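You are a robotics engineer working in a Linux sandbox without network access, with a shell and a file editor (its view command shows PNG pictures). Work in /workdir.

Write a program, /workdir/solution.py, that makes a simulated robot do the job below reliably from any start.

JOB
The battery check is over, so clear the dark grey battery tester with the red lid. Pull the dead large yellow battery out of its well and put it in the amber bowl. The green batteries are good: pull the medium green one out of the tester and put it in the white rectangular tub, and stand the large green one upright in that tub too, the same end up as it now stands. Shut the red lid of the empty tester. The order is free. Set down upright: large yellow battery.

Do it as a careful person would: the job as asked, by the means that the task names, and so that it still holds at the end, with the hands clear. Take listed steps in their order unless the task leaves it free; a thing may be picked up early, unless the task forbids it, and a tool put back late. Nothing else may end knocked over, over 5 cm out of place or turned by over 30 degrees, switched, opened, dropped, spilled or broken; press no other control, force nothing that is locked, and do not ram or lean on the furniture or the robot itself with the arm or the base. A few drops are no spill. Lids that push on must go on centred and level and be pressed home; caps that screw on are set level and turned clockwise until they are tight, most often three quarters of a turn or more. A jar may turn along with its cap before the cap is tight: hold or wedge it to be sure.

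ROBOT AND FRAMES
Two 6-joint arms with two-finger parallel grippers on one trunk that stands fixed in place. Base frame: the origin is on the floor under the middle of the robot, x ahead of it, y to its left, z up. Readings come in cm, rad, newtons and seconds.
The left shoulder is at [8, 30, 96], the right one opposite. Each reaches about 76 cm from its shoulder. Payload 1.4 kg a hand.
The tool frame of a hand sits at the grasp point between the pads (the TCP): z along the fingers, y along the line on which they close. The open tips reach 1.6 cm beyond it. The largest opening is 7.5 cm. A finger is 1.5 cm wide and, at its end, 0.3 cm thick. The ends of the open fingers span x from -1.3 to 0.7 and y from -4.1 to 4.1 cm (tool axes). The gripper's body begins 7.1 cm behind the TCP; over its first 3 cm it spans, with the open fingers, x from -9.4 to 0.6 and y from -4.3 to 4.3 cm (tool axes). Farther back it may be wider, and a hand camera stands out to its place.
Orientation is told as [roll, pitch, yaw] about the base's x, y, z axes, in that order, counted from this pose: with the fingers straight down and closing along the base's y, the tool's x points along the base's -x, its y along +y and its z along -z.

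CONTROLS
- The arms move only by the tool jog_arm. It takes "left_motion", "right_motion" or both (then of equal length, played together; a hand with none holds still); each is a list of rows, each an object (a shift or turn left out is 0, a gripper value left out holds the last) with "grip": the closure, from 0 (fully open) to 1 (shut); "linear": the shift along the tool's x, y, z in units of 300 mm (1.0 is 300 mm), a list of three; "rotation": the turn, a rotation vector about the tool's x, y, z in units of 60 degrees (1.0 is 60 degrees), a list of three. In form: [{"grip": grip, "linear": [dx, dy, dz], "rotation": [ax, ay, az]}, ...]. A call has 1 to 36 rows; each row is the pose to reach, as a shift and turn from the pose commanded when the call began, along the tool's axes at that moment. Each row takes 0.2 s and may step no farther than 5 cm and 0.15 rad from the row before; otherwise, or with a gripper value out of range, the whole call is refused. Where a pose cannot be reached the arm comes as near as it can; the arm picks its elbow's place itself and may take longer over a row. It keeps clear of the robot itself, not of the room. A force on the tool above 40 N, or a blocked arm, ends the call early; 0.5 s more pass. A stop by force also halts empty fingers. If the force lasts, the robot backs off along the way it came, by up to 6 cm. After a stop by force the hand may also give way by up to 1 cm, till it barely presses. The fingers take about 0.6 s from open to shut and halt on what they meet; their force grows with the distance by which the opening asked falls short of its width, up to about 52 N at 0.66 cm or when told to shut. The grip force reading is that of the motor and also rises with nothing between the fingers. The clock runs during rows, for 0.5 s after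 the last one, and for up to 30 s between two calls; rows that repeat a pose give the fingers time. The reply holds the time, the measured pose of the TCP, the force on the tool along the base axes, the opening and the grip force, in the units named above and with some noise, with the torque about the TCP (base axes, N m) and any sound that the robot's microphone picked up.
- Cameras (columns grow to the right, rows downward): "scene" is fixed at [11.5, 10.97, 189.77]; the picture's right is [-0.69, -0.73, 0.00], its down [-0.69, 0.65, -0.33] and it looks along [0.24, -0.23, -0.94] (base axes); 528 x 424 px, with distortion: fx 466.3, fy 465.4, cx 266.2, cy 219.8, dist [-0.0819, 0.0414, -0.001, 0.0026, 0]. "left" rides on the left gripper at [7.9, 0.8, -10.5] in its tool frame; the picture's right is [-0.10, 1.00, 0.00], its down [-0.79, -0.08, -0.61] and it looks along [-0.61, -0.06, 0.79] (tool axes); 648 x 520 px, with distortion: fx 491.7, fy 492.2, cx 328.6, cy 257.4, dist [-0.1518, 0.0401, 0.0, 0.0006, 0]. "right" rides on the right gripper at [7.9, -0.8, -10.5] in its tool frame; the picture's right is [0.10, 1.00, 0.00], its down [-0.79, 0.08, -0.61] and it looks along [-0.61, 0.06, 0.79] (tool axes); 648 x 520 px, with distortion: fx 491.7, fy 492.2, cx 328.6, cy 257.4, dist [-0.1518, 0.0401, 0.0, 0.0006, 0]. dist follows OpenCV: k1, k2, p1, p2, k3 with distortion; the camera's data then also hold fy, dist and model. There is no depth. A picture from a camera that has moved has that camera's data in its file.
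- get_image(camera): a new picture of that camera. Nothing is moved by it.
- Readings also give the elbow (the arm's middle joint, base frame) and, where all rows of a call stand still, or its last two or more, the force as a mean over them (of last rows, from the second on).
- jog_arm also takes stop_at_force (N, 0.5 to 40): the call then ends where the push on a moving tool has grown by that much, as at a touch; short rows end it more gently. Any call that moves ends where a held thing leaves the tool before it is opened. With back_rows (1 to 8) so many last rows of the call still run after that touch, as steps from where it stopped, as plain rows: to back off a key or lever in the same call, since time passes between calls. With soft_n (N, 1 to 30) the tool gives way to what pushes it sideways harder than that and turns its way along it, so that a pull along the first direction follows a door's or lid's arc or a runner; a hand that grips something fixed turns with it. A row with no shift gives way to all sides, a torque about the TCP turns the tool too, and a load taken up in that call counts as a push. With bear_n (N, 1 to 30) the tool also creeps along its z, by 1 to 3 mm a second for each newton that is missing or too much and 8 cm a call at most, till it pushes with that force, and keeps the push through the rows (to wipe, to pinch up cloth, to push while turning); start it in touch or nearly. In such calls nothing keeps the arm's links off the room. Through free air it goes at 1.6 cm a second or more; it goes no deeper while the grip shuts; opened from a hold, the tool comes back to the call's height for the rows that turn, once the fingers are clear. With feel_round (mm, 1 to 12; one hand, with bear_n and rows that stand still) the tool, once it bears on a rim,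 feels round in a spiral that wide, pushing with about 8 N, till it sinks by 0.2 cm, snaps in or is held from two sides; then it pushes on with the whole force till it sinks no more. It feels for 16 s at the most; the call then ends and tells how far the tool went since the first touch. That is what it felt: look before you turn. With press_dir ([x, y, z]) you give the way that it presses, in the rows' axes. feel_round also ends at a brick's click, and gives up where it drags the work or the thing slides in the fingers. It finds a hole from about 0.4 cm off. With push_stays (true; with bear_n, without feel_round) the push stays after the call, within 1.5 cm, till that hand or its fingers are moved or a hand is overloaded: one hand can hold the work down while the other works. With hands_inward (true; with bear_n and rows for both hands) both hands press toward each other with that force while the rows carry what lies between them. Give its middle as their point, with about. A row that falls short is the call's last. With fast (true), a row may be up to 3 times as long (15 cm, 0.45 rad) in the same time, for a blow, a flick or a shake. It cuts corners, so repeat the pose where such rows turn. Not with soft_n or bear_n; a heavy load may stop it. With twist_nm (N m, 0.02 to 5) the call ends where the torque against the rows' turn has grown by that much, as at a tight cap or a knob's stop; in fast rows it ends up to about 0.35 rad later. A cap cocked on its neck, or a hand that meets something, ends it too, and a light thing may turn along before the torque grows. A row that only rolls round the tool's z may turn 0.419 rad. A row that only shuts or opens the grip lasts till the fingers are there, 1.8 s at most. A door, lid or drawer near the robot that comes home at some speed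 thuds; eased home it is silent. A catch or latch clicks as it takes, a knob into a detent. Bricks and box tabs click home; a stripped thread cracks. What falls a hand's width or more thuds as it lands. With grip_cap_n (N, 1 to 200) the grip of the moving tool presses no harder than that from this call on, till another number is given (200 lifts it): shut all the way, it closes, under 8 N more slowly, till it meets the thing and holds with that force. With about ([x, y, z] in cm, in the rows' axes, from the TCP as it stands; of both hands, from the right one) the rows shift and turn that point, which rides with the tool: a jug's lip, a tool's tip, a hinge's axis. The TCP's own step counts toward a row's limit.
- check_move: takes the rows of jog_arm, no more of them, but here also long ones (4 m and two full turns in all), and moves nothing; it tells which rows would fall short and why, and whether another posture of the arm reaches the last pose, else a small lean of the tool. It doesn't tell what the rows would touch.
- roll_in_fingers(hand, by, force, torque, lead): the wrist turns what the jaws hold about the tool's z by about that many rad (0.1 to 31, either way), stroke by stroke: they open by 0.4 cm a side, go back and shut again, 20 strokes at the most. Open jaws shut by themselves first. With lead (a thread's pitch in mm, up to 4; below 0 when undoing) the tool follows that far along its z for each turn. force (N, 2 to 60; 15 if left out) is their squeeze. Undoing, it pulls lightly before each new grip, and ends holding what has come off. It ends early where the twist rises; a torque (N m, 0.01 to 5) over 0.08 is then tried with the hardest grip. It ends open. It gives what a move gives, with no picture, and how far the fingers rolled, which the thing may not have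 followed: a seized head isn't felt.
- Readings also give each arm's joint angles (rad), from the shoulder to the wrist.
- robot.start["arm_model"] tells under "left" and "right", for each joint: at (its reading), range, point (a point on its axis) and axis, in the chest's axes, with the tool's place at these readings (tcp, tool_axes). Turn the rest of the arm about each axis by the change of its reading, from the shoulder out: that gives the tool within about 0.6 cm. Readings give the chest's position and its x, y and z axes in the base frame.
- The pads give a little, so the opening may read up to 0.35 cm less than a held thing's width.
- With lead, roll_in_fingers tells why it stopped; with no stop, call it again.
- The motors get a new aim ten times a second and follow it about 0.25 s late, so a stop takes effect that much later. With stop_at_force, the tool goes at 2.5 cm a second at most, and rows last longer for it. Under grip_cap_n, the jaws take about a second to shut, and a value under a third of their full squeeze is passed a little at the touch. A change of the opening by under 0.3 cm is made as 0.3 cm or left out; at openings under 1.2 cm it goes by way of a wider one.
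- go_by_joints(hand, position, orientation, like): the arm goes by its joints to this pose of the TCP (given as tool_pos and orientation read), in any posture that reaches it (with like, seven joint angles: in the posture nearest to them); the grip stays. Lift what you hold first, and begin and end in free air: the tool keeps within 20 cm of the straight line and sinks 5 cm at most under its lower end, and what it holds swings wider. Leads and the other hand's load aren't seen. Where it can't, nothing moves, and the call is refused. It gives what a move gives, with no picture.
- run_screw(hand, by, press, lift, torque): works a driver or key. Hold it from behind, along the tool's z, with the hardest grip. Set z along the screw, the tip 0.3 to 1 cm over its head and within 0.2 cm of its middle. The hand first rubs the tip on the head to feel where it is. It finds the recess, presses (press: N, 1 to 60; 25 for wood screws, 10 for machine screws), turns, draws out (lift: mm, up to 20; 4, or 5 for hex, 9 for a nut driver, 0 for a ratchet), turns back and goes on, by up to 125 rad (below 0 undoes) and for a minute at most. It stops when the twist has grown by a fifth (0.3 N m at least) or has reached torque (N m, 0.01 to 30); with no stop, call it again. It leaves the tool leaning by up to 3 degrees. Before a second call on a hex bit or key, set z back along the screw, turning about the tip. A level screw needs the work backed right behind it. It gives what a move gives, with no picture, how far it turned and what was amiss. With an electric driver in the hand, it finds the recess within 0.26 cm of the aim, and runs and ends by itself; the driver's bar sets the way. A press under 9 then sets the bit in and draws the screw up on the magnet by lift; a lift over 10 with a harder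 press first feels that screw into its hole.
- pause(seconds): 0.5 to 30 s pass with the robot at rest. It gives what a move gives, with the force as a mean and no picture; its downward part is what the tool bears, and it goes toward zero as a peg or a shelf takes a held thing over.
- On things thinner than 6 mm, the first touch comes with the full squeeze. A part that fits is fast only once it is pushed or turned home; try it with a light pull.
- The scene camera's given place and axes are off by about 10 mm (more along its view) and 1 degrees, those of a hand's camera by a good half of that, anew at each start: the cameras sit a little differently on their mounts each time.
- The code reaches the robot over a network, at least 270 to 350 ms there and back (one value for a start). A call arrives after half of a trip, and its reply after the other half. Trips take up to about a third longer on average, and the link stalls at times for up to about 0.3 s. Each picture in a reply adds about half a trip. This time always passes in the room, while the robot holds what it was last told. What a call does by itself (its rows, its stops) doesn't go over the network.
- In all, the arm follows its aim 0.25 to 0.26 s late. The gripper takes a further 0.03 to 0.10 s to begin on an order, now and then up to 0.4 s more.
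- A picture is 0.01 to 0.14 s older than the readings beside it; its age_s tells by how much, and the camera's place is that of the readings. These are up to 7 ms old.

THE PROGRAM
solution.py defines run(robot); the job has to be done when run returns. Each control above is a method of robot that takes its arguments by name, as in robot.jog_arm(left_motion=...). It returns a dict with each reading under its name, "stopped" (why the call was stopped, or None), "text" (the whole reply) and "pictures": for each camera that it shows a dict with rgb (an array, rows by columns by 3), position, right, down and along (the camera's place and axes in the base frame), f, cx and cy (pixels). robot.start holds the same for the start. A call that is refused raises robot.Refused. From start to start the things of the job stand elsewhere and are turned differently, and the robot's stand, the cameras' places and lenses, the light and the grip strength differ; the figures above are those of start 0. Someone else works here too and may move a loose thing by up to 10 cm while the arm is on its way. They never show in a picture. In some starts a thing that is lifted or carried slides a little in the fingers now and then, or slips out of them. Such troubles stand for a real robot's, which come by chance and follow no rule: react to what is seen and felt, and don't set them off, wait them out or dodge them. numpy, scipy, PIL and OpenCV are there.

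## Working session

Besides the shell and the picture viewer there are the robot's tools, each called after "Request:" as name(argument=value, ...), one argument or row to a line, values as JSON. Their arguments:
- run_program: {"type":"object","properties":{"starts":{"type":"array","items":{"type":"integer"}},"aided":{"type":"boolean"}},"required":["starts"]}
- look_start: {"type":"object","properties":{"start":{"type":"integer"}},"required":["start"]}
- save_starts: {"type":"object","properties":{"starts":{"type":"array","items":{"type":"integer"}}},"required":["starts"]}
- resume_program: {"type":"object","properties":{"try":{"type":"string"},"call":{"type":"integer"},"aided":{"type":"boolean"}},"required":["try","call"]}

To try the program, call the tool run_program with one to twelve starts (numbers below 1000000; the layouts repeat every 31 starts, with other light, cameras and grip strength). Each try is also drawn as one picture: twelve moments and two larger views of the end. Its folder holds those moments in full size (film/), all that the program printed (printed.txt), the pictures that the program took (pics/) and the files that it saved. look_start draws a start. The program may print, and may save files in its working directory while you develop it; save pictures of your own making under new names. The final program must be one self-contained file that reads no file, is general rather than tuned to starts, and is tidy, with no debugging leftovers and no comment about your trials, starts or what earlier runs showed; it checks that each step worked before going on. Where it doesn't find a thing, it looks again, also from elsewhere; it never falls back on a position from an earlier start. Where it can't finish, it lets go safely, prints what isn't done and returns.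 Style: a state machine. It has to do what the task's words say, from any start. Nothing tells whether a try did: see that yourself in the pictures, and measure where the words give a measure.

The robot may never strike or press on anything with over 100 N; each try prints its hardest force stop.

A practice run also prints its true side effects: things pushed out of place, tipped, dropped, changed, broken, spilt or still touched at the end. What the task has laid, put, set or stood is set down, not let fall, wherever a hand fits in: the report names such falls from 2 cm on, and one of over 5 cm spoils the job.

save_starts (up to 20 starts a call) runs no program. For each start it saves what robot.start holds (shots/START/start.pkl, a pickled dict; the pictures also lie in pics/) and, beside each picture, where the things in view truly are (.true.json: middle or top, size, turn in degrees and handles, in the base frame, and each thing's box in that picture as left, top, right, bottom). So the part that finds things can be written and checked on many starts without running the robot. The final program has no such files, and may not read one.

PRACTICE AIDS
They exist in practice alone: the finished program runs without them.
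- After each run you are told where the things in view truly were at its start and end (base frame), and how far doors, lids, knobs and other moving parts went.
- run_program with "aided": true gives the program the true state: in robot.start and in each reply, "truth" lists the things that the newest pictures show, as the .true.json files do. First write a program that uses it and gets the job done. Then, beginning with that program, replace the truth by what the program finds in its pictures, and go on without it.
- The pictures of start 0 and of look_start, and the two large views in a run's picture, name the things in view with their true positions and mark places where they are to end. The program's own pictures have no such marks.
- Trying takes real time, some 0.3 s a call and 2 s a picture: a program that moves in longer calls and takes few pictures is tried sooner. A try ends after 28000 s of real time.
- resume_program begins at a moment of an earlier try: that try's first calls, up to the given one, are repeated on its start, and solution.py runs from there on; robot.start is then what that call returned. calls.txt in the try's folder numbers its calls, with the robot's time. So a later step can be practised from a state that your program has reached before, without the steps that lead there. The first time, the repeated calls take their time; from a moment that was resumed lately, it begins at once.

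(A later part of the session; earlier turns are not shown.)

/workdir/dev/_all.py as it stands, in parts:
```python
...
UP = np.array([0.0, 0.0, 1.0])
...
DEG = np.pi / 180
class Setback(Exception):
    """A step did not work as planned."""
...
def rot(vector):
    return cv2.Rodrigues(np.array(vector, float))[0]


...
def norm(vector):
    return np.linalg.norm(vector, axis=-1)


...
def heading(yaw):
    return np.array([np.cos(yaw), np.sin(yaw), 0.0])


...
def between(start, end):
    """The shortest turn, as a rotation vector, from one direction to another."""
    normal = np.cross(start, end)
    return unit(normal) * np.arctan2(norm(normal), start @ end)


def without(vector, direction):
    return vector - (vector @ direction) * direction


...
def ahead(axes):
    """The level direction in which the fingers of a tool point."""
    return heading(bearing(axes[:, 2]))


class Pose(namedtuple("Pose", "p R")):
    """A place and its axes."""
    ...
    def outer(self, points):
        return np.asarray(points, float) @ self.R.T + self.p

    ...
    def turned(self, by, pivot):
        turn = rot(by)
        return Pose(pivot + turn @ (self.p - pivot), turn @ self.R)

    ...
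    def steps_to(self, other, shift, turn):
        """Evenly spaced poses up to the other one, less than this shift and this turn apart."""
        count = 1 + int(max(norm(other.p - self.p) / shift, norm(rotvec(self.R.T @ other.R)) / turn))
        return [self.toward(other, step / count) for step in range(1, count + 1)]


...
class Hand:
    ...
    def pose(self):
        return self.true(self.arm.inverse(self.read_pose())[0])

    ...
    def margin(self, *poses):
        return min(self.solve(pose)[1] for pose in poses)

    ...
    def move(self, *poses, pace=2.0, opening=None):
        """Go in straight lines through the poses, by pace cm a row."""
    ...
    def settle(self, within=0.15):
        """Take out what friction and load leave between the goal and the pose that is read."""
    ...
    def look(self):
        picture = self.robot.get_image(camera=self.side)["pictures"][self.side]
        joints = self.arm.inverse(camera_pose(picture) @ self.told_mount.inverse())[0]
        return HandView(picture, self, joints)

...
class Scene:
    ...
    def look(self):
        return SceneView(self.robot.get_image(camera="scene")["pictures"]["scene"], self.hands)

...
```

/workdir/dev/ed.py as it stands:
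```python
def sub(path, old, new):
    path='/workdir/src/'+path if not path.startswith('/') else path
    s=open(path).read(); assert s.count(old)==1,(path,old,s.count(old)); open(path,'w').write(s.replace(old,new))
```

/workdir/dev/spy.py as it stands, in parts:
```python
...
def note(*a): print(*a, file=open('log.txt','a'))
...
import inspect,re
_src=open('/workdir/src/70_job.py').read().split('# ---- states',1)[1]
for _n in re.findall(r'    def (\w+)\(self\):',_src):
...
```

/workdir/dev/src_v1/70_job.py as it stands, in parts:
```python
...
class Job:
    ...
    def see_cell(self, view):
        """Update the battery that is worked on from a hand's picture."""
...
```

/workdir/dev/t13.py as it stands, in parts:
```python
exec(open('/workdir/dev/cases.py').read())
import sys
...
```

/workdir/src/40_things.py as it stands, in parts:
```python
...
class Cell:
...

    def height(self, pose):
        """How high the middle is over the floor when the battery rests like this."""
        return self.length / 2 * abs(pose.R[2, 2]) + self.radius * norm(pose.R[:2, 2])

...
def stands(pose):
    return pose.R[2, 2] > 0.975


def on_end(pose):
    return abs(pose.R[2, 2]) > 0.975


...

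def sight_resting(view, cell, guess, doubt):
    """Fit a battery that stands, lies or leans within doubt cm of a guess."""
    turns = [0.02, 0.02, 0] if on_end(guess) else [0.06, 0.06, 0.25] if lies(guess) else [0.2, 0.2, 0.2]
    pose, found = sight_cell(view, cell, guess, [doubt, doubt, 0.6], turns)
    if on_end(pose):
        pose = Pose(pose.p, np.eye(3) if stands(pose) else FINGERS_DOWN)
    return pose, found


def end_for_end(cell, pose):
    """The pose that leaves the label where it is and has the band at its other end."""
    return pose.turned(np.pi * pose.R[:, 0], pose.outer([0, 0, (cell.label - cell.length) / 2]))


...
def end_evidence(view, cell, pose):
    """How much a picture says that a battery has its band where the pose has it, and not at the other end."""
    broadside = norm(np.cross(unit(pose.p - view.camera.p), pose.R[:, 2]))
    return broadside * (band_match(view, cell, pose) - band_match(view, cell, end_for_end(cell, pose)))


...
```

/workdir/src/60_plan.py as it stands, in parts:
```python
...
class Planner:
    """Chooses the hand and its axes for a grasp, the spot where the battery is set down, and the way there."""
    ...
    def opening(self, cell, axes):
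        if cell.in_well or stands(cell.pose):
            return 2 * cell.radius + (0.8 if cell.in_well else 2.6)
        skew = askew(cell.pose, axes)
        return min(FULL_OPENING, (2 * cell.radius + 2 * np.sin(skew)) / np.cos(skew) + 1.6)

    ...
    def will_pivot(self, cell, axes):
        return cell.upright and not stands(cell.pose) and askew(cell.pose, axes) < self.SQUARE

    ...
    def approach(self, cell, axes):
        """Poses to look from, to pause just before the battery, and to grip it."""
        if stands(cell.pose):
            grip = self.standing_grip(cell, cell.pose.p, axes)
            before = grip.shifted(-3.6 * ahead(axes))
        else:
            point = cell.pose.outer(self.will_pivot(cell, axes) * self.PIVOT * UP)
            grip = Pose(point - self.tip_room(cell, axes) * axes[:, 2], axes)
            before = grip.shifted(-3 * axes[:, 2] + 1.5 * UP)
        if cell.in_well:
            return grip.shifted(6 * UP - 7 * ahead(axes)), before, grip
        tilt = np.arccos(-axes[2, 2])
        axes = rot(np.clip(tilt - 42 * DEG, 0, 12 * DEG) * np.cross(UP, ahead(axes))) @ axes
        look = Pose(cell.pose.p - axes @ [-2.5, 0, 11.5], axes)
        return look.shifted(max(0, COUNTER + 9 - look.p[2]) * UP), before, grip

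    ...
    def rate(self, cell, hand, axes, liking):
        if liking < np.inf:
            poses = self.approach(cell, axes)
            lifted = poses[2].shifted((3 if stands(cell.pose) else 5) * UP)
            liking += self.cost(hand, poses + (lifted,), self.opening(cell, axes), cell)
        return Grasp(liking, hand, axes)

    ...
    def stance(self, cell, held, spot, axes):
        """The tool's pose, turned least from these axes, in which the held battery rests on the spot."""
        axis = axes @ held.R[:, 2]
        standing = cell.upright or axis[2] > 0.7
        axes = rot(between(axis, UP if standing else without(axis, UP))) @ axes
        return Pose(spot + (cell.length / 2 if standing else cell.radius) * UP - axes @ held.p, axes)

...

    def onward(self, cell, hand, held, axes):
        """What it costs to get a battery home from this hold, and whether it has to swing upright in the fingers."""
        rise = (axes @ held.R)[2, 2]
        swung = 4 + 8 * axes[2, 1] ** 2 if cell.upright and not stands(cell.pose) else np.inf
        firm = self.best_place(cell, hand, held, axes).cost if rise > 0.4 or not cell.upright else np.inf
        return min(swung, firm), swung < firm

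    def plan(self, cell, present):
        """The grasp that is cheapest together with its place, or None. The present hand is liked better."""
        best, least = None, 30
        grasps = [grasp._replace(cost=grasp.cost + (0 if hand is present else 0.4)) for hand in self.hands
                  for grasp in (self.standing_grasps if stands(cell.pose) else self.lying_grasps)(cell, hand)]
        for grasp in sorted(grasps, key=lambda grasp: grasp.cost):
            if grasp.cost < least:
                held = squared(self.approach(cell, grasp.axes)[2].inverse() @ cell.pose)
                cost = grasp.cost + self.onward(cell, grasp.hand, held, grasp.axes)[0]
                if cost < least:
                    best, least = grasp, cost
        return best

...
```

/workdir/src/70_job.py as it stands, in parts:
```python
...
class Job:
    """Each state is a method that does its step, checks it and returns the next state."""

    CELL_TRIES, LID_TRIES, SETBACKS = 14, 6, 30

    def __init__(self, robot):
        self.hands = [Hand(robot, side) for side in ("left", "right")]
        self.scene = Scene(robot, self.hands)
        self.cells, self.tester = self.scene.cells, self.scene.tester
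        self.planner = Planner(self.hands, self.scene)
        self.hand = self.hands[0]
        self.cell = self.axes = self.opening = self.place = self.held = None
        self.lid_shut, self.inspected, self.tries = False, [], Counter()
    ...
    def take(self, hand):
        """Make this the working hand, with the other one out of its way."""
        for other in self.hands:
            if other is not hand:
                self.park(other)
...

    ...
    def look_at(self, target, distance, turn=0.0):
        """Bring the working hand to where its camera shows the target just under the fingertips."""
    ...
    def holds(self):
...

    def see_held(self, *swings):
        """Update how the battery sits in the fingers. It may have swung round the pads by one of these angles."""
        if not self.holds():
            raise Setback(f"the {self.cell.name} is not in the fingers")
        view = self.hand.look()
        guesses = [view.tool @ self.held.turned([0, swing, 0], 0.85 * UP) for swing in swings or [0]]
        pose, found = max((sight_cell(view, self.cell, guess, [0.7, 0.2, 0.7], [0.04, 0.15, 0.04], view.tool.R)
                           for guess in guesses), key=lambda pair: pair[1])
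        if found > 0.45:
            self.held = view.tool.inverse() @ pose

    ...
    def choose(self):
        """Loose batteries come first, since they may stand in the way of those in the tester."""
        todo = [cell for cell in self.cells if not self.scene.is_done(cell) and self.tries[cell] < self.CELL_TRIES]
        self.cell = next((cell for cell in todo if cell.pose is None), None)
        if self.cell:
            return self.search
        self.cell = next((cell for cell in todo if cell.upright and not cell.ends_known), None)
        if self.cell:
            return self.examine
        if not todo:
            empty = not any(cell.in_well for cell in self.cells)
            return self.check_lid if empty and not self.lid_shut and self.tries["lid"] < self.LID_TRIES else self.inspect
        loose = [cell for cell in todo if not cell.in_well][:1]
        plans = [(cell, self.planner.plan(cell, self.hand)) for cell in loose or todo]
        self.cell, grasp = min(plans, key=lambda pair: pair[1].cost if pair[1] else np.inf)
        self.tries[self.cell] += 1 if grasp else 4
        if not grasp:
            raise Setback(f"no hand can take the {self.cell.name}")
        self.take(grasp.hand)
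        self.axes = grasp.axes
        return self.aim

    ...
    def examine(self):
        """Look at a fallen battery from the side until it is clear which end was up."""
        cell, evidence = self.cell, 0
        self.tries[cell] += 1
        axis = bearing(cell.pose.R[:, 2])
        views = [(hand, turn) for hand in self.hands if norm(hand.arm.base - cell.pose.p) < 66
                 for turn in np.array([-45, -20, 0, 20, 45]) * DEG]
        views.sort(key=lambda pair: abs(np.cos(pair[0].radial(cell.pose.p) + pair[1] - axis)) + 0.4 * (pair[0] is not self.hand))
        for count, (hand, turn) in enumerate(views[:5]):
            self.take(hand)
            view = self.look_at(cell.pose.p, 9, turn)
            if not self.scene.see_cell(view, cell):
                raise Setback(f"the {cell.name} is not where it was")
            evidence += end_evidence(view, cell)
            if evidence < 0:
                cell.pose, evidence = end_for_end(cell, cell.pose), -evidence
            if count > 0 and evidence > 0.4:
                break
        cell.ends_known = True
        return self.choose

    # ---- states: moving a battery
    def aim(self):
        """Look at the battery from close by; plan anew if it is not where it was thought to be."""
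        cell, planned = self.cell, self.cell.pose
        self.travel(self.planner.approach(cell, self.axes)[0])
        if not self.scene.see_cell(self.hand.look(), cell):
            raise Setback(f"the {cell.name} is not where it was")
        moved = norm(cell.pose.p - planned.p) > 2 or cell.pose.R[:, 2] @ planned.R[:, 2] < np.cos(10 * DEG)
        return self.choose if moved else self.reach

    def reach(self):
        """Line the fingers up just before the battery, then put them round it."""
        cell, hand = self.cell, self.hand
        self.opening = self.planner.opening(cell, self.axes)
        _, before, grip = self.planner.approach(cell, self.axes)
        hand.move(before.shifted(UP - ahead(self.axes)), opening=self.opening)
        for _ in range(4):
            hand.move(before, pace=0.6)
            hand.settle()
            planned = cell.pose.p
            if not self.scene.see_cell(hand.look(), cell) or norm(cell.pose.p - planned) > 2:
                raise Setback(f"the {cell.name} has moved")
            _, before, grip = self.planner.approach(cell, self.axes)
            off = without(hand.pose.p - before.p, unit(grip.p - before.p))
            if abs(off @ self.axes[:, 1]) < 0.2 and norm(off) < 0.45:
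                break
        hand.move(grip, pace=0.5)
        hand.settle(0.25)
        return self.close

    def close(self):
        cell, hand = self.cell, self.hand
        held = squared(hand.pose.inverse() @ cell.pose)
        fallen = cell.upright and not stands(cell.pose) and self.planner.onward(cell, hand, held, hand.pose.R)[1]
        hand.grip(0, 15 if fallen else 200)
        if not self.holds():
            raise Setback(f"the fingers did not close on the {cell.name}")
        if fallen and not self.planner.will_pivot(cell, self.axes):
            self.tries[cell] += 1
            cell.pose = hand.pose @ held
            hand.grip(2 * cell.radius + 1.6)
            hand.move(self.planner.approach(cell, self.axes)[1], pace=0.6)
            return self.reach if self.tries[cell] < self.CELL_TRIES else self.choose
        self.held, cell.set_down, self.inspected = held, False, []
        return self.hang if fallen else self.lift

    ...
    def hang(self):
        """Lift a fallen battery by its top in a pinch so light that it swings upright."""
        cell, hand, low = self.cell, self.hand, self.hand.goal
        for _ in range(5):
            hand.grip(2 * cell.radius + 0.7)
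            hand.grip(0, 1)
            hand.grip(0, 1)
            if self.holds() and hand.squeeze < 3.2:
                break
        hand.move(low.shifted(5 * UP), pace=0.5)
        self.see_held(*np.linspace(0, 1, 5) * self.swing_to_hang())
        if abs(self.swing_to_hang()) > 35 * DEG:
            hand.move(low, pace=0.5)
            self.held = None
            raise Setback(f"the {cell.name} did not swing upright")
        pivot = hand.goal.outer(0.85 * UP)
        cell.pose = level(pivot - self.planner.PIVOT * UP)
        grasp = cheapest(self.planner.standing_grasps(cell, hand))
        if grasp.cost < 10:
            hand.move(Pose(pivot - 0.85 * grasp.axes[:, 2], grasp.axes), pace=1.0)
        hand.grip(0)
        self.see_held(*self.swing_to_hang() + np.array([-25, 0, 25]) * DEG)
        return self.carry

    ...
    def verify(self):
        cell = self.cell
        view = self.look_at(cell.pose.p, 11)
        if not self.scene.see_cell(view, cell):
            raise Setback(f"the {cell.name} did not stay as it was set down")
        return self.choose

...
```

```bash
cd /workdir && cat > /tmp/e.py <<'E'
import sys; sys.path.insert(0,'/workdir/dev')
from ed import sub
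P='60_plan.py'; J='70_job.py'
sub(P,'if cell.in_well or stands(cell.pose):','if cell.in_well or on_end(cell.pose):')
sub(P,'return cell.upright and not stands(cell.pose) and askew','return cell.upright and not on_end(cell.pose) and askew')
sub(P,'''        if stands(cell.pose):
            grip = self.standing_grip''','''        if on_end(cell.pose):
            grip = self.standing_grip''')
sub(P,'(3 if stands(cell.pose) else 5)','(3 if on_end(cell.pose) else 5)')
sub(P,'self.standing_grasps if stands(cell.pose) else','self.standing_grasps if on_end(cell.pose) else')
sub(P,'''        standing = cell.upright or axis[2] > 0.7
        axes = rot(between(axis, UP if standing else without(axis, UP))) @ axes
''','''        standing = cell.upright or abs(axis[2]) > 0.7
        axes = rot(between(axis, (axis @ UP) * UP if standing else without(axis, UP))) @ axes
''')
sub(P,'''        rise = (axes @ held.R)[2, 2]
        swung = 4 + 8 * axes[2, 1] ** 2 if cell.upright and not stands(cell.pose) else np.inf
''','''        if cell.on_its_head():
            room = self.scene.room(self.tipped(cell, cell.pose, axes, 90 * DEG).outer(cell.rims), cell).min()
            return 2 * max(0, 3 - room), False
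        rise = (axes @ held.R)[2, 2]
        swung = 4 + 8 * axes[2, 1] ** 2 if cell.upright and not stands(cell.pose) else np.inf
''')
sub(P,'''    def onward(self''','''    def tipped(self, cell, pose, axes, angle):
        """A pose that turns along while a battery on its end tips away from a tool with these axes."""
        edge = cell.pose.p + cell.radius * ahead(axes) - cell.length / 2 * UP
        return pose.turned(angle * np.cross(UP, ahead(axes)), edge)

    def onward(self''')
sub('40_things.py','''    def height(self, pose):''','''    def on_its_head(self):
        return self.upright and on_end(self.pose) and not stands(self.pose)

    def height(self, pose):''')
sub(J,'if cell.upright and not cell.ends_known), None)','if cell.upright and cell.sure_of_ends < self.SURE), None)')
sub(J,'''    CELL_TRIES, LID_TRIES, SETBACKS = 14, 6, 30
''','''    CELL_TRIES, LID_TRIES, SETBACKS, SURE = 16, 6, 30, 0.9
''')
sub(J,'''        cell, evidence = self.cell, 0
''','''        cell = self.cell
''')
sub(J,'''        for count, (hand, turn) in enumerate(views[:5]):
            self.take(hand)
            view = self.look_at(cell.pose.p, 9, turn)
            if not self.scene.see_cell(view, cell):
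                raise Setback(f"the {cell.name} is not where it was")
            evidence += end_evidence(view, cell)
            if evidence < 0:
                cell.pose, evidence = end_for_end(cell, cell.pose), -evidence
            if count > 0 and evidence > 0.4:
                break
        cell.ends_known = True
        return self.choose
''','''        for hand, turn in views[:5]:
            if cell.sure_of_ends < self.SURE:
                self.take(hand)
                if not self.scene.see_cell(self.look_at(cell.pose.p, 9, turn), cell):
                    raise Setback(f"the {cell.name} is not where it was")
        cell.sure_of_ends = max(cell.sure_of_ends, self.SURE)
        return self.choose
''')
sub(J,'''            planned = cell.pose.p
            if not self.scene.see_cell(hand.look(), cell) or norm(cell.pose.p - planned) > 2:
''','''            planned = cell.pose
            if not self.scene.see_cell(hand.look(), cell) or has_moved(cell.pose, planned, 25 * DEG):
''')
sub(J,'''        moved = norm(cell.pose.p - planned.p) > 2 or cell.pose.R[:, 2] @ planned.R[:, 2] < np.cos(10 * DEG)
        return self.choose if moved else self.reach
''','''        return self.choose if has_moved(cell.pose, planned, 10 * DEG) else self.reach
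''')
sub('40_things.py','''def sight_resting(''','''def has_moved(pose, before, angle):
    return norm(pose.p - before.p) > 2 or pose.R[:, 2] @ before.R[:, 2] < np.cos(angle)


def sight_resting(''')
sub(J,'''        hand.settle(0.25)
        return self.close
''','''        hand.settle(0.25)
        return self.tip_over if cell.on_its_head() else self.close
''')
sub(J,'''        for _ in range(5):
            hand.grip(2 * cell.radius + 0.7)
            hand.grip(0, 1)
            hand.grip(0, 1)
            if self.holds() and hand.squeeze < 3.2:
                break
        hand.move(low''','''        self.pinch()
        hand.move(low''')
sub(J,'''    def see_held(self''','''    def pinch(self):
        """Take the battery so lightly that it can turn between the pads."""
        for _ in range(5):
            self.hand.grip(2 * self.cell.radius + 0.7)
            self.hand.grip(0, 1)
            self.hand.grip(0, 1)
            if self.holds() and self.hand.squeeze < 3.2:
                break

    def see_held(self''')
sub(J,'''    def close(self):''','''    def tip_over(self):
        """Ease a battery that stands on its head over onto its side, from where it can be swung upright."""
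        cell, hand, start = self.cell, self.hand, self.hand.goal
        self.pinch()
        hand.move(*[Pose(self.planner.tipped(cell, start, start.R, angle).p, start.R)
                    for angle in np.arange(10, 61, 10) * DEG], pace=0.5)
        hand.grip(self.opening)
        cell.pose = self.planner.tipped(cell, cell.pose, start.R, 90 * DEG)
        return self.verify

    def close(self):''')
E
python3 /tmp/e.py && cat > dev/drop.py <<'E'


# ---- practice fixture: stage a fallen battery by opening the fingers on the way
import pickle as _pk
_route=Planner.route; _DROP={}; _RNG=[None]
def _route2(self,cell,hand,held,down):
    way=_route(self,cell,hand,held,down)
    if _RNG[0] is None: _RNG[0]=np.random.default_rng(int(hand.robot.start['pictures']['scene']['rgb'].sum())+SEED)
    g=_RNG[0]
    if _DROP.get(cell.name,0)>=1 or g.random()>(0.5 if cell.name.startswith('medium') else 1): 
        _DROP[cell.name]=1; return way
    _DROP[cell.name]=1
    poses=[hand.goal]
    for p in way: poses+=poses[-1].steps_to(p,1.5,0.08)
    k=int(len(poses)*g.uniform(0.15,1)); lean=g.uniform(5,30)*DEG*heading(g.uniform(0,6.28))
    last=poses[k].turned(lean,poses[k].p)
    if hand.margin(last)<0: last=poses[k]
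    hand.move(*poses[1:k],last)
    note('!! staged drop',cell.name,(hand.pose@held).p)
    hand.grip(6.5); hand.grip(0)
    raise Setback('staged drop')
Planner.route=_route2
SEED=0
E
./mk.sh dev/drop.py
```

```text
1983 solution.py
```

Request:
run_program(
  starts=[0,3],
  aided=true,
)

```text
start 0: the program crashed; ended at 563 s after 254 calls; force stops 0; side effects: d cell1 tipped; tester was pushed out of place; spare tray was pushed out of place; d cell1 was dropped, not set down; d cell3 was dropped, not set down; large battery was let fall 13 cm into its place; picture: runs/032_start0/film.png
truly, at the start (base frame, cm): large battery middle [52.0, -6.6, 95.6], turned -90.0 degrees; amber bowl middle [51.6, 9.9, 93.6], turned -72.0 degrees; medium battery middle [52.0, -10.8, 96.2], turned -90.0 degrees; battery tub middle [44.2, -32.2, 93.4], turned -9.0 degrees; large battery middle [39.8, -19.0, 94.4], turned 147.0 degrees; battery tester lid middle [55.4, -10.0, 101.3], turned to 100.0 degrees (shut 0.0, open 100.0); led candle middle [59.1, 27.4, 99.4], turned 10.0 degrees; bunch of bananas middle [62.6, 46.3, 108.7], turned -90.0 degrees; led candle middle [60.6, -37.7, 99.3], turned 60.0 degrees; banana stand middle [65.1, 45.7, 106.5], turned -90.0 degrees; headlamp switch middle [46.7, -79.0, 98.2], slid to -0.0 (shut 0.0, open 0.2); headlamp head middle [46.0, -78.9, 95.0], turned to 0.0 degrees (shut 0.0, open 60.0); bunch of bananas middle [62.8, -62.6, 107.7], turned -90.0 degrees; headlamp middle [50.4, -79.4, 95.8], turned -96.0 degrees
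truly, at the end (base frame, cm): large battery middle [48.6, -30.2, 94.8], turned 26.0 degrees; amber bowl middle [51.7, 10.9, 93.6], turned -70.0 degrees; medium battery middle [52.1, -43.6, 93.1], turned -83.0 degrees; battery tub middle [46.3, -40.0, 93.4], turned 6.0 degrees; large battery middle [41.0, -36.7, 93.5], turned 98.0 degrees; battery tester lid middle [62.4, 1.1, 101.3], turned to 100.0 degrees (shut 0.0, open 100.0); led candle middle [59.1, 27.4, 99.4], turned 10.0 degrees; bunch of bananas middle [62.6, 46.3, 108.7], turned -90.0 degrees; banana stand middle [65.1, 45.7, 106.5], turned -90.0 degrees; led candle middle [60.6, -37.7, 99.3], turned 60.0 degrees; battery tester middle [58.9, -1.2, 95.0], turned -57.0 degrees; bunch of bananas middle [62.8, -62.6, 107.7], turned -90.0 degrees; headlamp switch middle [46.7, -79.0, 98.2], slid to -0.0 (shut 0.0, open 0.2); headlamp head middle [46.0, -78.9, 95.0], turned to 0.0 degrees (shut 0.0, open 60.0)
truly, parts that move: battery tester lid turns from 0 (shut) to 100 (open) degrees: 100 at the start, 100 to 100 on the way, 100 at the end; headlamp switch slides from 0 (shut) to 2 (open) mm: -0 at the start, -0 to -0 on the way, -0 at the end; headlamp head turns from 0 (shut) to 60 (open) degrees: 0 at the start, 0 to 0 on the way, 0 at the end; two-way radio six key slides from 0 (shut) to 1 (open) mm: -0 at the start, -0 to -0 on the way, -0 at the end; two-way radio talk key slides from 0 (shut) to 2 (open) mm: -0 at the start, -0 to -0 on the way, -0 at the end; two-way radio nine key slides from 0 (shut) to 1 (open) mm: -0 at the start, -0 to -0 on the way, -0 at the end; two-way radio clear key slides from 0 (shut) to 1 (open) mm: -0 at the start, -0 to -0 on the way, -0 at the end; tap lever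 turns from 0 (shut) to 35 (open) degrees: 0 at the start, 0 to 0 on the way, 0 at the end
he left arm stopped: stopped in row 2 (left hand): the arm was blocked (forearm on something outside); the commanded pose is now the measured one
carry: the left arm stopped: stopped in row 1 (left hand): the arm was blocked (forearm on something outside); the commanded pose is now the measured one
carry: the left arm stopped: stopped in row 1 (left hand): the arm was blocked (forearm on something outside); the commanded pose is now the measured one
carry: the left arm stopped: stopped in row 1 (left hand): the arm was blocked (forearm on something outside); the commanded pose is now the measured one
carry: the left arm stopped: stopped in row 2 (left hand): the arm was blocked (forearm on something outside); the commanded pose is now the measured one
Traceback (most recent call last):
  File "solution.py", line 1980, in run
    try: _run(Spy(robot))
         ~~~~^^^^^^^^^^^^
  File "solution.py", line 1854, in run
    Job(robot).run()
    ~~~~~~~~~~~~~~^^
  File "solution.py", line 1437, in run
    state = state()
  File "solution.py", line 1971, in g
    try: return f(self)
                ~^^^^^^
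  File "solution.py", line 1540, in survey
    missing = scene.survey(self.look_at(target, 22), missing)
  File "solution.py", line 1064, in survey
    score, pose = self.find(view, thing)
                  ~~~~~~~~~^^^^^^^^^^^^^
  File "solution.py", line 1047, in find
    return max((find_tester(view, thing.model(self.cells, lid), thing.on_lid(lid, 2.5))
  File "solution.py", line 1047, in <genexpr>
    return max((find_tester(view, thing.model(self.cells, lid), thing.on_lid(lid, 2.5))
                ~~~~~~~~~~~^^^^^^^^^^^^^^^^^^^^^^^^^^^^^^^^^^^^^^^^^^^^^^^^^^^^^^^^^^^^
  File "solution.py", line 1924, in g
    _Q[0]=1; sc,P=f(view,*a); _Q[0]=0; note(f"     {name} {sc:.2f}",P and P.p[:2],P and round(bearing(P.R[:,0])/DEG)); return sc,P
                  ~^^^^^^^^^
  File "solution.py", line 980, in find_tester
    starts.append((contrast, guess.shifted(view.on_plane(pixel + shift, place[2]) - place)))
                                           ~~~~~~~~~~~~~~~~~~~~~~~~~~~~~~~~~~~~~~~^~~~~~~
TypeError: unsupported operand type(s) for -: 'NoneType' and 'float'

start 3: the program ran to its end; ended at 728 s after 362 calls; force stops 0; side effects: d cell1 was dropped, not set down; large battery was let fall 3 cm into its place; medium battery was let fall 5 cm into its place; large battery was let fall 6 cm into its place; picture: runs/032_start3/film.png
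truly, at the start (base frame, cm): large battery middle [67.0, 18.4, 95.6], turned -90.0 degrees; amber bowl middle [60.0, 37.0, 93.6], turned 85.0 degrees; medium battery middle [67.0, 14.2, 96.2], turned -90.0 degrees; battery tub middle [60.8, -12.8, 93.4], turned -81.0 degrees; large battery middle [54.0, 11.7, 94.4], turned -51.0 degrees; battery tester lid middle [70.4, 15.0, 101.3], turned to 100.0 degrees (shut 0.0, open 100.0); battery tester middle [66.2, 15.0, 95.0], turned -90.0 degrees; led candle middle [75.6, -12.7, 99.3], turned 60.0 degrees; led candle middle [74.1, 52.4, 99.4], turned 10.0 degrees; bunch of bananas middle [77.8, -37.6, 107.7], turned -90.0 degrees; banana stand middle [80.2, -35.8, 106.5], turned -90.0 degrees
truly, at the end (base frame, cm): large battery middle [66.4, 18.7, 97.1], turned -79.0 degrees; amber bowl middle [60.0, 37.0, 93.6], turned 85.0 degrees; medium battery middle [66.1, -1.5, 93.9], turned 130.0 degrees; battery tub middle [60.7, -14.0, 93.4], turned -82.0 degrees; large battery middle [60.4, -9.1, 94.8], turned -71.0 degrees; battery tester lid middle [69.9, 15.3, 101.3], turned to 100.0 degrees (shut 0.0, open 100.0); headlamp switch middle [61.7, -54.0, 98.2], slid to -0.0 (shut 0.0, open 0.2); headlamp head middle [61.0, -53.9, 95.0], turned to 0.0 degrees (shut 0.0, open 60.0); tail cap middle [60.5, -70.7, 107.2], turned -160.0 degrees; headlamp middle [65.4, -54.4, 95.8], turned -96.0 degrees; short flashlight switch middle [59.9, -68.9, 95.8], slid to -0.0 (shut 0.0, open 0.2); short flashlight middle [60.5, -70.7, 98.8], turned -160.0 degrees
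truly, parts that move: battery tester lid turns from 0 (shut) to 100 (open) degrees: 100 at the start, 100 to 100 on the way, 100 at the end; two-way radio talk key slides from 0 (shut) to 2 (open) mm: -0 at the start, -0 to -0 on the way, -0 at the end; two-way radio power knob turns from 0 (shut) to 240 (open) degrees: 0 at the start, 0 to 0 on the way, 0 at the end; two-way radio weather key slides from 0 (shut) to 2 (open) mm: -0 at the start, -0 to -0 on the way, -0 at the end; two-way radio one key slides from 0 (shut) to 1 (open) mm: -0 at the start, -0 to -0 on the way, -0 at the end; two-way radio four key slides from 0 (shut) to 1 (open) mm: -0 at the start, -0 to -0 on the way, -0 at the end; two-way radio two key slides from 0 (shut) to 1 (open) mm: -0 at the start, -0 to -0 on the way, -0 at the end; two-way radio seven key slides from 0 (shut) to 1 (open) mm: -0 at the start, -0 to -0 on the way, -0 at the end
carry: staged drop
close: the fingers did not close on the large green battery
aim: the large green battery is not where it was
hang: the large green battery did not swing upright
carry: staged drop
aim: the tester is not where it was
aim: the tester is not where it was
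aim: the tester is not where it was
aim: the tester is not where it was
aim: the tester is not where it was
aim: the tester is not where it was
aim: the tester is not where it was
aim: the tester is not where it was
aim: the tester is not where it was
aim: the tester is not where it was
aim: the tester is not where it was
aim: the tester is not where it was
aim: the tester is not where it was
reach: the left arm stopped: stopped in row 1 (left hand): the arm was blocked (hand on something outside); the commanded pose is now the measured one
carry: staged drop
choose: no hand can take the medium green battery
choose: no hand can take the medium green battery
choose: no hand can take the medium green battery
choose: no hand can take the medium green battery
Not done: the large yellow battery is not set down in the bowl; the medium green battery is not set down in the tub; the lid is not shut
```

```bash
cd /workdir; grep -v "^     fit\|find_" runs/032_start0/log.txt | awk '/staged drop/{f=1} f' | cut -c1-190 | grep -v "^\[[0-9]*\] [lr] t=.*gf=[0-9.]* *$" | head -120
```

```text
!! staged drop large green battery [ 44.31 -27.64 101.02]
!! SETBACK carry staged drop
== recover large green battery 
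== survey large green battery 
[36] pic scene large[38.9, -27.7, 93.5]t90
== calibrate  
== choose  
== search large green battery 
[37] pic scene 
     patches [array([ 40.06, -28.83])]
[39] pic right 
     end_evidence -0.4
== choose large green battery 
== examine large green battery 
[41] pic right 
     end_evidence 0.65
== choose large green battery 
     plan ('large green battery', ('right', np.float64(12.2)))
== aim large green battery right tilt 30 yaw 63 slope 14 skew 29 at [ 40.56 -28.17  93.53] up [0.99 0.1  0.03]
!! SETBACK aim a pose is beyond the right arm
== recover large green battery 
== survey large green battery 
[45] pic scene 
== calibrate  
== choose  
     plan ('large green battery', ('right', np.float64(12.2)))
== aim large green battery right tilt 30 yaw 63 slope 14 skew 29 at [ 40.56 -28.17  93.53] up [0.99 0.1  0.03]
!! SETBACK aim a pose is beyond the right arm
== recover large green battery 
== survey large green battery 
[48] pic scene 
== calibrate  
== choose  
     plan ('large green battery', ('right', np.float64(12.2)))
== aim large green battery right tilt 30 yaw 63 slope 14 skew 29 at [ 40.56 -28.17  93.53] up [0.99 0.1  0.03]
!! SETBACK aim a pose is beyond the right arm
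== recover large green battery 
== survey large green battery 
[51] pic scene 
== calibrate  
== choose  
     plan ('large green battery', ('right', np.float64(12.2)))
== aim large green battery right tilt 30 yaw 63 slope 14 skew 29 at [ 40.56 -28.17  93.53] up [0.99 0.1  0.03]
!! SETBACK aim a pose is beyond the right arm
== recover large green battery 
== survey large green battery 
[54] pic scene 
== calibrate  
== choose  
     plan ('large green battery', ('right', np.float64(12.2)))
== aim large green battery right tilt 30 yaw 63 slope 14 skew 29 at [ 40.56 -28.17  93.53] up [0.99 0.1  0.03]
!! SETBACK aim a pose is beyond the right arm
== recover large green battery 
== survey large green battery 
[57] pic scene 
== calibrate  
== choose  
     plan ('large green battery', ('right', np.float64(12.2)))
== aim large green battery right tilt 30 yaw 63 slope 14 skew 29 at [ 40.56 -28.17  93.53] up [0.99 0.1  0.03]
!! SETBACK aim a pose is beyond the right arm
== recover large green battery 
== survey large green battery 
[60] pic scene 
== calibrate  
== choose  
     plan ('large green battery', ('right', np.float64(12.2)))
== aim large green battery right tilt 30 yaw 63 slope 14 skew 29 at [ 40.56 -28.17  93.53] up [0.99 0.1  0.03]
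!! SETBACK aim a pose is beyond the right arm
== recover large green battery 
== survey large green battery 
[63] pic scene 
== calibrate  
== choose  
     plan ('large green battery', ('right', np.float64(12.2)))
== aim large green battery right tilt 30 yaw 63 slope 14 skew 29 at [ 40.56 -28.17  93.53] up [0.99 0.1  0.03]
!! SETBACK aim a pose is beyond the right arm
== recover large green battery 
== survey large green battery 
[66] pic scene 
== calibrate  
== choose  
     plan ('large green battery', ('right', np.float64(12.2)))
== aim large green battery right tilt 30 yaw 63 slope 14 skew 29 at [ 40.56 -28.17  93.53] up [0.99 0.1  0.03]
!! SETBACK aim a pose is beyond the right arm
== recover large green battery 
== survey large green battery 
[69] pic scene 
== calibrate  
== choose  
     plan ('large green battery', ('right', np.float64(12.2)))
== aim large green battery right tilt 30 yaw 63 slope 14 skew 29 at [ 40.56 -28.17  93.53] up [0.99 0.1  0.03]
!! SETBACK aim a pose is beyond the right arm
== recover large green battery 
== survey large green battery 
[72] pic scene 
== calibrate  
== choose  
     plan ('large green battery', ('right', np.float64(12.2)))
== aim large green battery right tilt 30 yaw 63 slope 14 skew 29 at [ 40.56 -28.17  93.53] up [0.99 0.1  0.03]
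!! SETBACK aim a pose is beyond the right arm
== recover large green battery 
== survey large green battery 
[75] pic scene 
== calibrate  
== choose  
     plan ('large green battery', ('right', np.float64(12.2)))
== aim large green battery right tilt 30 yaw 63 slope 14 skew 29 at [ 40.56 -28.17  93.53] up [0.99 0.1  0.03]
!! SETBACK aim a pose is beyond the right arm
== recover large green battery 
== survey large green battery 
[78] pic scene 
== calibrate  
== choose  
     plan ('large green battery', ('right', np.float64(12.2)))
== aim large green battery right tilt 30 yaw 63 slope 14 skew 29 at [ 40.56 -28.17  93.53] up [0.99 0.1  0.03]
!! SETBACK aim a pose is beyond the right arm
== recover large green battery 
== survey large green battery 
[81] pic scene 
== calibrate  
```

View /workdir/runs/032_start0/film.png

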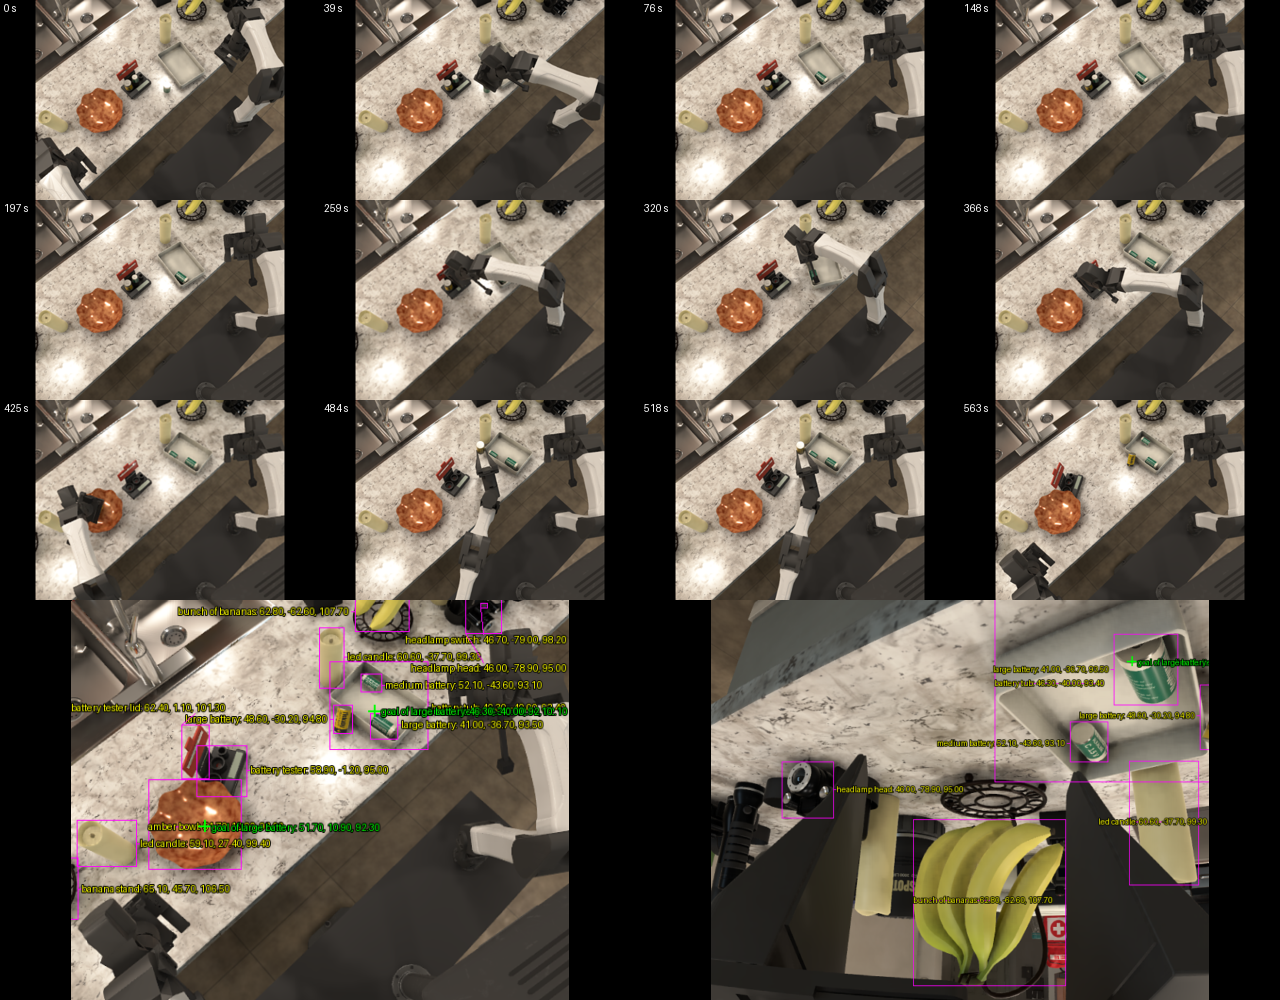

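```bash
cd /workdir && cat > dev/lg.sh <<'E'
#!/bin/sh
# lg.sh RUN FROM TO : states, pictures and setbacks between two calls
awk -v a=$2 -v b=$3 '/^\[/{n=substr($1,2)+0} n>=a&&n<=b' /workdir/runs/$1/log.txt | grep -v "find_\|^== \(recover\|survey\|calibrate\|choose\)\|pic scene *$" | if [ -z "$4" ]; then grep -v "^     fit\|^\[[0-9]*\] [lr] t=.*gf=[0-9.]* *$"; else cat; fi | sed 's/np.float64//; s/ battery//g; s/array//g; s/the commanded pose.*//' | cut -c1-210
E
chmod +x dev/lg.sh; dev/lg.sh 032_start0 84 200 | head -90
```

```text
[84] pic right 
== reach medium green 
[91] pic right 
== close medium green 
== lift medium green 
[96] pic right medium[51.8, -10.9, 98.9]t1
== carry medium green 
!! staged drop medium green [ 48.23 -33.3   99.81]
!! SETBACK carry staged drop
[104] pic scene large[39.3, -28.4, 93.5]t90 medium[49.8, -28.1, 93.1]t90 tub[44.7, -32.2, 93.4]
== search medium green 
     patches [([ 50.4 , -29.44]), ([ 40.87, -31.06])]
[107] pic right 
     end_evidence -0.2
     plan ('medium green', ('right', (11.1)))
== aim medium green right tilt 30 yaw -43 slope -7 skew 38 at [ 49.18 -28.78  93.18] up [-0.99 -0.12 -0.01]
[110] pic right 
     end_evidence 0.27
== reach medium green 
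[117] pic right 
     end_evidence 0.48
== close medium green 
== lift medium green 
[123] pic right large[40.7, -24.3, 96.2]t89 medium[49.7, -29.1, 95.8]t91 tub[42.4, -31.0, 96.5]t4
== carry medium green 
[124] pic scene large[40.7, -24.3, 96.3]t89
     route [([ 48.5 , -28.38, 100.15]), ([ 48.35, -30.81, 100.06]), ([ 48.21, -33.25,  99.97]), ([ 48.21, -33.25,  99.97])]
[127] pic right large[39.9, -34.6, 100.1]t85 medium[49.8, -32.6, 98.8]t95 tub[45.4, -38.8, 99.9]t6
== lower medium green place [ 48.71 -33.31  91.8 ] yaw -4 c0.4 True held [-0.    0.    1.21] [ 0.92 -0.   -0.4 ]
== release medium green 
== verify medium green 
[140] pic right large[40.9, -36.6, 93.5]t90 medium[50.8, -33.6, 93.0]t90 tub[46.3, -39.1, 93.4]
     end_evidence -0.34
     plan ('large yellow', ('right', (0.4)))
== aim large yellow right tilt 52 yaw 6 slope 0 skew 0 at [52.86 -6.74 95.65] up [0. 0. 1.]
[143] pic right 
== reach large yellow 
[150] pic right 
== close large yellow 
== lift large yellow 
[155] pic right large[51.9, -6.6, 98.2]t1 lid[55.1, -10.1, 101.3]a100.0 tester[50.9, -10.2, 95.0]
== carry large yellow 
!! staged drop large yellow [ 49.97   1.6  100.71]
!! SETBACK carry staged drop
[163] pic scene bowl[51.6, 10.0, 93.6] large[53.2, 11.1, 93.6]t90
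== search large yellow 
     patches [([54.35, 11.34])]
[166] pic left 
     end_evidence 0.32
== examine large yellow 
[168] pic left 
     end_evidence 1.0
     plan ('large yellow', ('left', (0.8)))
== aim large yellow left tilt 30 yaw -51 slope 8 skew 14 at [53.65 11.55 93.41] up [-0.19  0.98 -0.02]
[171] pic left 
     end_evidence 0.21
== reach large yellow 
[174] pic left 
     end_evidence 0.31
== close large yellow 
== reach large yellow 
[182] pic left large[53.2, 10.9, 93.7]t90
     end_evidence 0.01
[186] pic left 
     end_evidence 0.03
== close large yellow 
== hang large yellow 
[197] l t=446 n=11 read=[52.14 12.68 95.78] F=[-0.2 -0.5 -1.3] w=3.23 gf=4.9 stopped in row 4 (left hand): the held thing left the tool; 
!! SETBACK hang the left arm stopped: stopped in row 4 (left hand): the held thing left the tool; 
== carry large yellow 
[199] pic scene large[52.8, 11.4, 93.7]t89
     route [([ 49.96,  17.13, 104.81]), ([ 40.07,   3.58, 104.01]), ([ 49.15, -24.67, 103.22]), ([ 49.15, -24.67,  98.22])]
[200] l t=455 n=34 read=[ 47.6  -24.27 107.78] F=[-6.1  8.  12.5] w=3.15 gf=48.6  ['the left forearm leant on something, up to 5 N']
```

```bash
cd /workdir && dev/lg.sh 032_start3 30 215 | head -90
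```

```text
[33] pic right large[53.8, 11.7, 96.8]t1
== carry large green 
!! staged drop large green [ 58.06  -6.97 101.52]
!! SETBACK carry staged drop
[41] pic scene large[58.2, -15.6, 93.5]t90 tub[61.0, -12.8, 93.4]
== search large green 
     patches [([ 56.65, -15.76])]
[44] pic right 
     end_evidence 0.23
== examine large green 
[46] pic right 
     end_evidence -0.35
[48] pic right 
     end_evidence 0.48
[50] pic right 
     end_evidence 0.39
     plan ('large green', ('right', (12.2)))
== aim large green right tilt 35 yaw -0 slope 0 skew 40 at [ 56.72 -16.5   93.09] up [ 0.77 -0.64  0.02]
[53] pic right 
     end_evidence -0.24
== reach large green 
[60] pic right 
     end_evidence 0.38
== close large green 
!! SETBACK close the fingers did not close on the large green
[71] pic scene large[58.0, -16.2, 93.4]t90 tub[60.9, -13.9, 93.4]
     plan ('large green', ('right', (4.5)))
== aim large green right tilt 35 yaw -1 slope 0 skew 41 at [ 58.45 -16.66  92.43] up [ 0.75 -0.67  0.02]
[74] pic right 
     end_evidence -0.36
!! SETBACK aim the large green is not where it was
== search large green 
     patches [([ 56.32, -16.45])]
[81] pic right 
[83] pic right 
[86] pic left 
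[89] pic right 
[92] pic left 
[95] pic right 
     end_evidence 0.06
== examine large green 
[97] pic right 
     end_evidence -0.38
[99] pic right 
     end_evidence 0.28
[101] pic right 
     end_evidence 0.01
[103] pic right 
     end_evidence 0.06
[105] pic right 
     end_evidence -0.01
     plan ('large green', ('right', (2.9)))
== aim large green right tilt 35 yaw -1 slope 7 skew 10 at [ 56.63 -17.    93.14] up [ 0.94 -0.34  0.02]
[108] pic right 
     end_evidence -0.33
== reach large green 
[115] pic right 
     end_evidence -0.19
== close large green 
== hang large green 
[126] pic right large[57.9, -16.6, 97.1]t79 tub[60.7, -14.0, 93.4]
!! SETBACK hang the large green did not swing upright
[132] pic scene large[58.3, -16.6, 93.5]t90
== examine large green 
[134] pic right 
     end_evidence 0.46
[136] pic right 
     end_evidence 0.2
     plan ('large green', ('right', (0.5)))
== aim large green right tilt 40 yaw -1 slope 0 skew 11 at [ 57.7  -16.9   92.26] up [ 0.97 -0.21  0.1 ]
[139] pic right 
     end_evidence -0.22
== reach large green 
[143] pic right 
     end_evidence 0.13
== close large green 
== hang large green 
[150] pic right large[59.2, -17.1, 95.2]t22
[153] pic right large[59.3, -17.2, 95.2]t23
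== carry large green 
     route [([ 57.68, -18.29, 103.51]), ([ 57.41, -14.52, 103.16]), ([ 57.14, -10.75, 102.82]), ([ 57.14, -10.75, 102.82])]
[158] pic right large[59.9, -9.4, 99.3]t2
[159] pic scene large[59.9, -9.4, 99.4]t2
== lower large green place [ 58.31 -10.31  91.8 ] yaw 21 c2.4 True held [ 2.15 -0.    2.44] [-0.92  0.   -0.39]
== release large green 
== verify large green 
[171] pic right large[60.4, -9.1, 94.8]
     end_evidence 0.75
     plan ('large yellow', ('left', (0.6)))
     plan ('medium green', ('left', (1.9)))
```

```bash
cd /workdir && for d in runs/0[0-3]*; do [ -f $d/log.txt ] || continue; case $d in *032*) continue;; esac; awk -v d=$(basename $d) '/^== /{s=$2" "$3" "$4} /^\[.*left the tool/{print d, s, $1,$3,$4,$5,$6,$7,$8, substr($0,index($0,"stopped in"),18)}' $d/log.txt; done; grep -l "left the tool" runs/0*/printed.txt runs/0*/calls.txt 2>/dev/null | head -20; dev/lg.sh 032_start3 140 171 all | cut -c1-150
```

```text
014_start2 carry medium green [127] t=186 n=19 read=[ 60.76 6.12 100.41] stopped in row 9 (
014_start6 carry large green [42] t=69 n=20 read=[ 46.5 10.79 104.28] stopped in row 5 (
019_start10 lift large green [29] t=68 n=1 read=[ 54.39 17.85 100.06] stopped in row 1 (
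019_start10 carry large yellow [93] t=167 n=16 read=[ 60.13 28.8 104.93] stopped in row 9 (
019_start13 carry large green [42] t=78 n=13 read=[ 54.17 -27.59 102.35] stopped in row 8 (
030_start13 carry large yellow [132] t=322 n=14 read=[ 62.48 -11.27 104.8 stopped in row 4 (
030_start13 lift large yellow [153] t=363 n=7 read=[ 67.07 -5.64 100.27] stopped in row 7 (
runs/014_start2/printed.txt
runs/014_start6/printed.txt
runs/019_start10/printed.txt
runs/019_start13/printed.txt
runs/030_start13/printed.txt
runs/032_start0/printed.txt
[140] r t=285 n=4 read=[ 56.87 -17.2   98.84] F=[-10.1  -2.1  -4.1] w=5.22 gf=0.0  
[141] r t=287 n=3 read=[ 58.05 -17.19  97.98] F=[-3.1 -0.6 -0.9] w=5.22 gf=0.1  
[142] r t=288 n=1 read=[ 58.04 -17.15  97.97] F=[-3.3  0.2 -0.3] w=5.22 gf=0.1  
[143] pic right 
     fit [ 56.29 -17.83  93.49] up=[ 0.99 -0.16 -0.02] f=0.77 
     end_evidence 0.13
[144] r t=291 n=9 read=[ 59.66 -17.22  94.12] F=[-2.2 -0.7  1.5] w=5.22 gf=0.0  
== close large green 
[145] r t=294 n=3 read=[ 59.73 -17.16  93.98] F=[-0.9  0.3  2.1] w=3.29 gf=9.2  
== hang large green 
[146] r t=295 n=3 read=[ 59.74 -17.17  93.97] F=[0.3 0.4 1.5] w=4.0 gf=0.2  
[147] r t=297 n=3 read=[ 59.74 -17.18  93.96] F=[-1.9  0.1  0.8] w=3.29 gf=1.9  
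[148] r t=299 n=3 read=[ 59.75 -17.18  93.96] F=[-1.8 -0.8  1.3] w=3.29 gf=1.3  
[149] r t=302 n=11 read=[ 59.33 -17.39  98.43] F=[-7.  -1.  -3.6] w=3.29 gf=1.7  
[150] pic right large[59.2, -17.1, 95.2]t22
     fit [ 56.99 -18.24  95.84] up=[ 0.99 -0.07  0.12] f=0.33 tool [1.98 0.04 1.77]
     fit [ 56.83 -18.36  95.13] up=[0.8  0.07 0.6 ] f=0.38 tool [ 2.54 -0.08  2.23]
     fit [ 57.36 -18.29  95.16] up=[0.39 0.01 0.92] f=0.54 tool [ 2.11 -0.01  2.54]
     fit [ 57.42 -18.29  95.2 ] up=[0.34 0.   0.94] f=0.58 tool [ 2.04 -0.    2.54]
     fit [ 57.58 -18.27  95.61] up=[ 0.07 -0.03  1.  ] f=0.52 tool [1.66 0.01 2.32]
[151] r t=305 n=7 read=[ 59.43 -17.45  98.41] F=[6.2 2.8 1. ] w=3.29 gf=1.8  
[152] r t=306 n=3 read=[ 59.44 -17.46  98.4 ] F=[3.4 0.8 0.5] w=3.22 gf=52.6  
[153] pic right large[59.3, -17.2, 95.2]t23
     fit [ 57.63 -18.38  96.19] up=[-0.14 -0.11  0.98] f=0.44 tool [ 1.46 -0.03  1.76]
     fit [ 57.52 -18.38  95.42] up=[0.23 0.04 0.97] f=0.46 tool [ 2.07 -0.01  2.23]
     fit [ 57.78 -18.32  95.98] up=[0.37 0.08 0.93] f=0.60 tool [ 1.49 -0.    2.01]
== carry large green 
     route [([ 57.68, -18.29, 103.51]), ([ 57.41, -14.52, 103.16]), ([ 57.14, -10.75, 102.82]), ([ 57.14, -10.75, 102.82])]
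[155] r t=311 n=10 read=[ 58.78  -9.89 100.96] F=[6.8 1.1 1. ] w=3.22 gf=52.0  
[156] r t=312 n=1 read=[ 58.96  -9.86 101.87] F=[ 1.7  0.5 -1.5] w=3.22 gf=52.5  
[157] r t=313 n=1 read=[ 59.13  -9.78 102.34] F=[-0.4 -0.9 -3.7] w=3.22 gf=52.7  
[158] pic right large[59.9, -9.4, 99.3]t2
     fit [ 58.25 -10.25  99.51] up=[0.02 0.01 1.  ] f=0.71 tool [ 2.15 -0.    2.44]
[159] pic scene large[59.9, -9.4, 99.4]t2
== lower large green place [ 58.31 -10.31  91.8 ] yaw 21 c2.4 True held [ 2.15 -0.    2.44] [-0.92  0.   -0.39]
[160] r t=316 n=4 read=[59.16 -9.81 99.85] F=[2.4 0.6 2.3] w=3.22 gf=53.2  
[161] r t=317 n=1 read=[59.18 -9.8  99.18] F=[-0.6 -1.4 -0.9] w=3.22 gf=52.4  
[162] r t=318 n=3 read=[59.13 -9.78 98.4 ] F=[ 0.3 -0.5  1.4] w=3.22 gf=52.8  
[163] r t=320 n=3 read=[59.08 -9.86 97.73] F=[-3.1 -1.6  1. ] w=3.22 gf=52.5  
[164] r t=321 n=3 read=[59.29 -9.69 97.69] F=[1.1 0.2 2.8] w=3.22 gf=51.9  
[165] r t=323 n=3 read=[59.49 -9.61 97.62] F=[ 0.6 -0.6  3.3] w=3.18 gf=52.3  
== release large green 
[166] r t=324 n=1 read=[59.48 -9.72 97.72] F=[-3.8 -1.4 -2.5] w=3.22 gf=52.8  
[167] r t=326 n=3 read=[59.58 -9.63 98.01] F=[-1.9 -1.1 -1.1] w=5.0 gf=0.1  
== verify large green 
[168] r t=328 n=7 read=[ 58.19 -10.15 103.04] F=[-0.7 -1.2 -2.5] w=5.0 gf=0.1  
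[169] r t=329 n=4 read=[ 55.37 -11.25 107.55] F=[ 1.4  0.4 -1.4] w=7.51 gf=0.0  
[170] r t=334 n=21 read=[ 51.09 -12.76 107.85] F=[2.1 0.3 1.6] w=7.51 gf=0.2  
[171] pic right large[60.4, -9.1, 94.8]
     fit [58.89 -9.89 94.52] up=[0.   0.01 1.  ] f=0.84 
     end_evidence 0.75
     plan ('large yellow', ('left', (0.6)))
     plan ('medium green', ('left', (1.9)))
```

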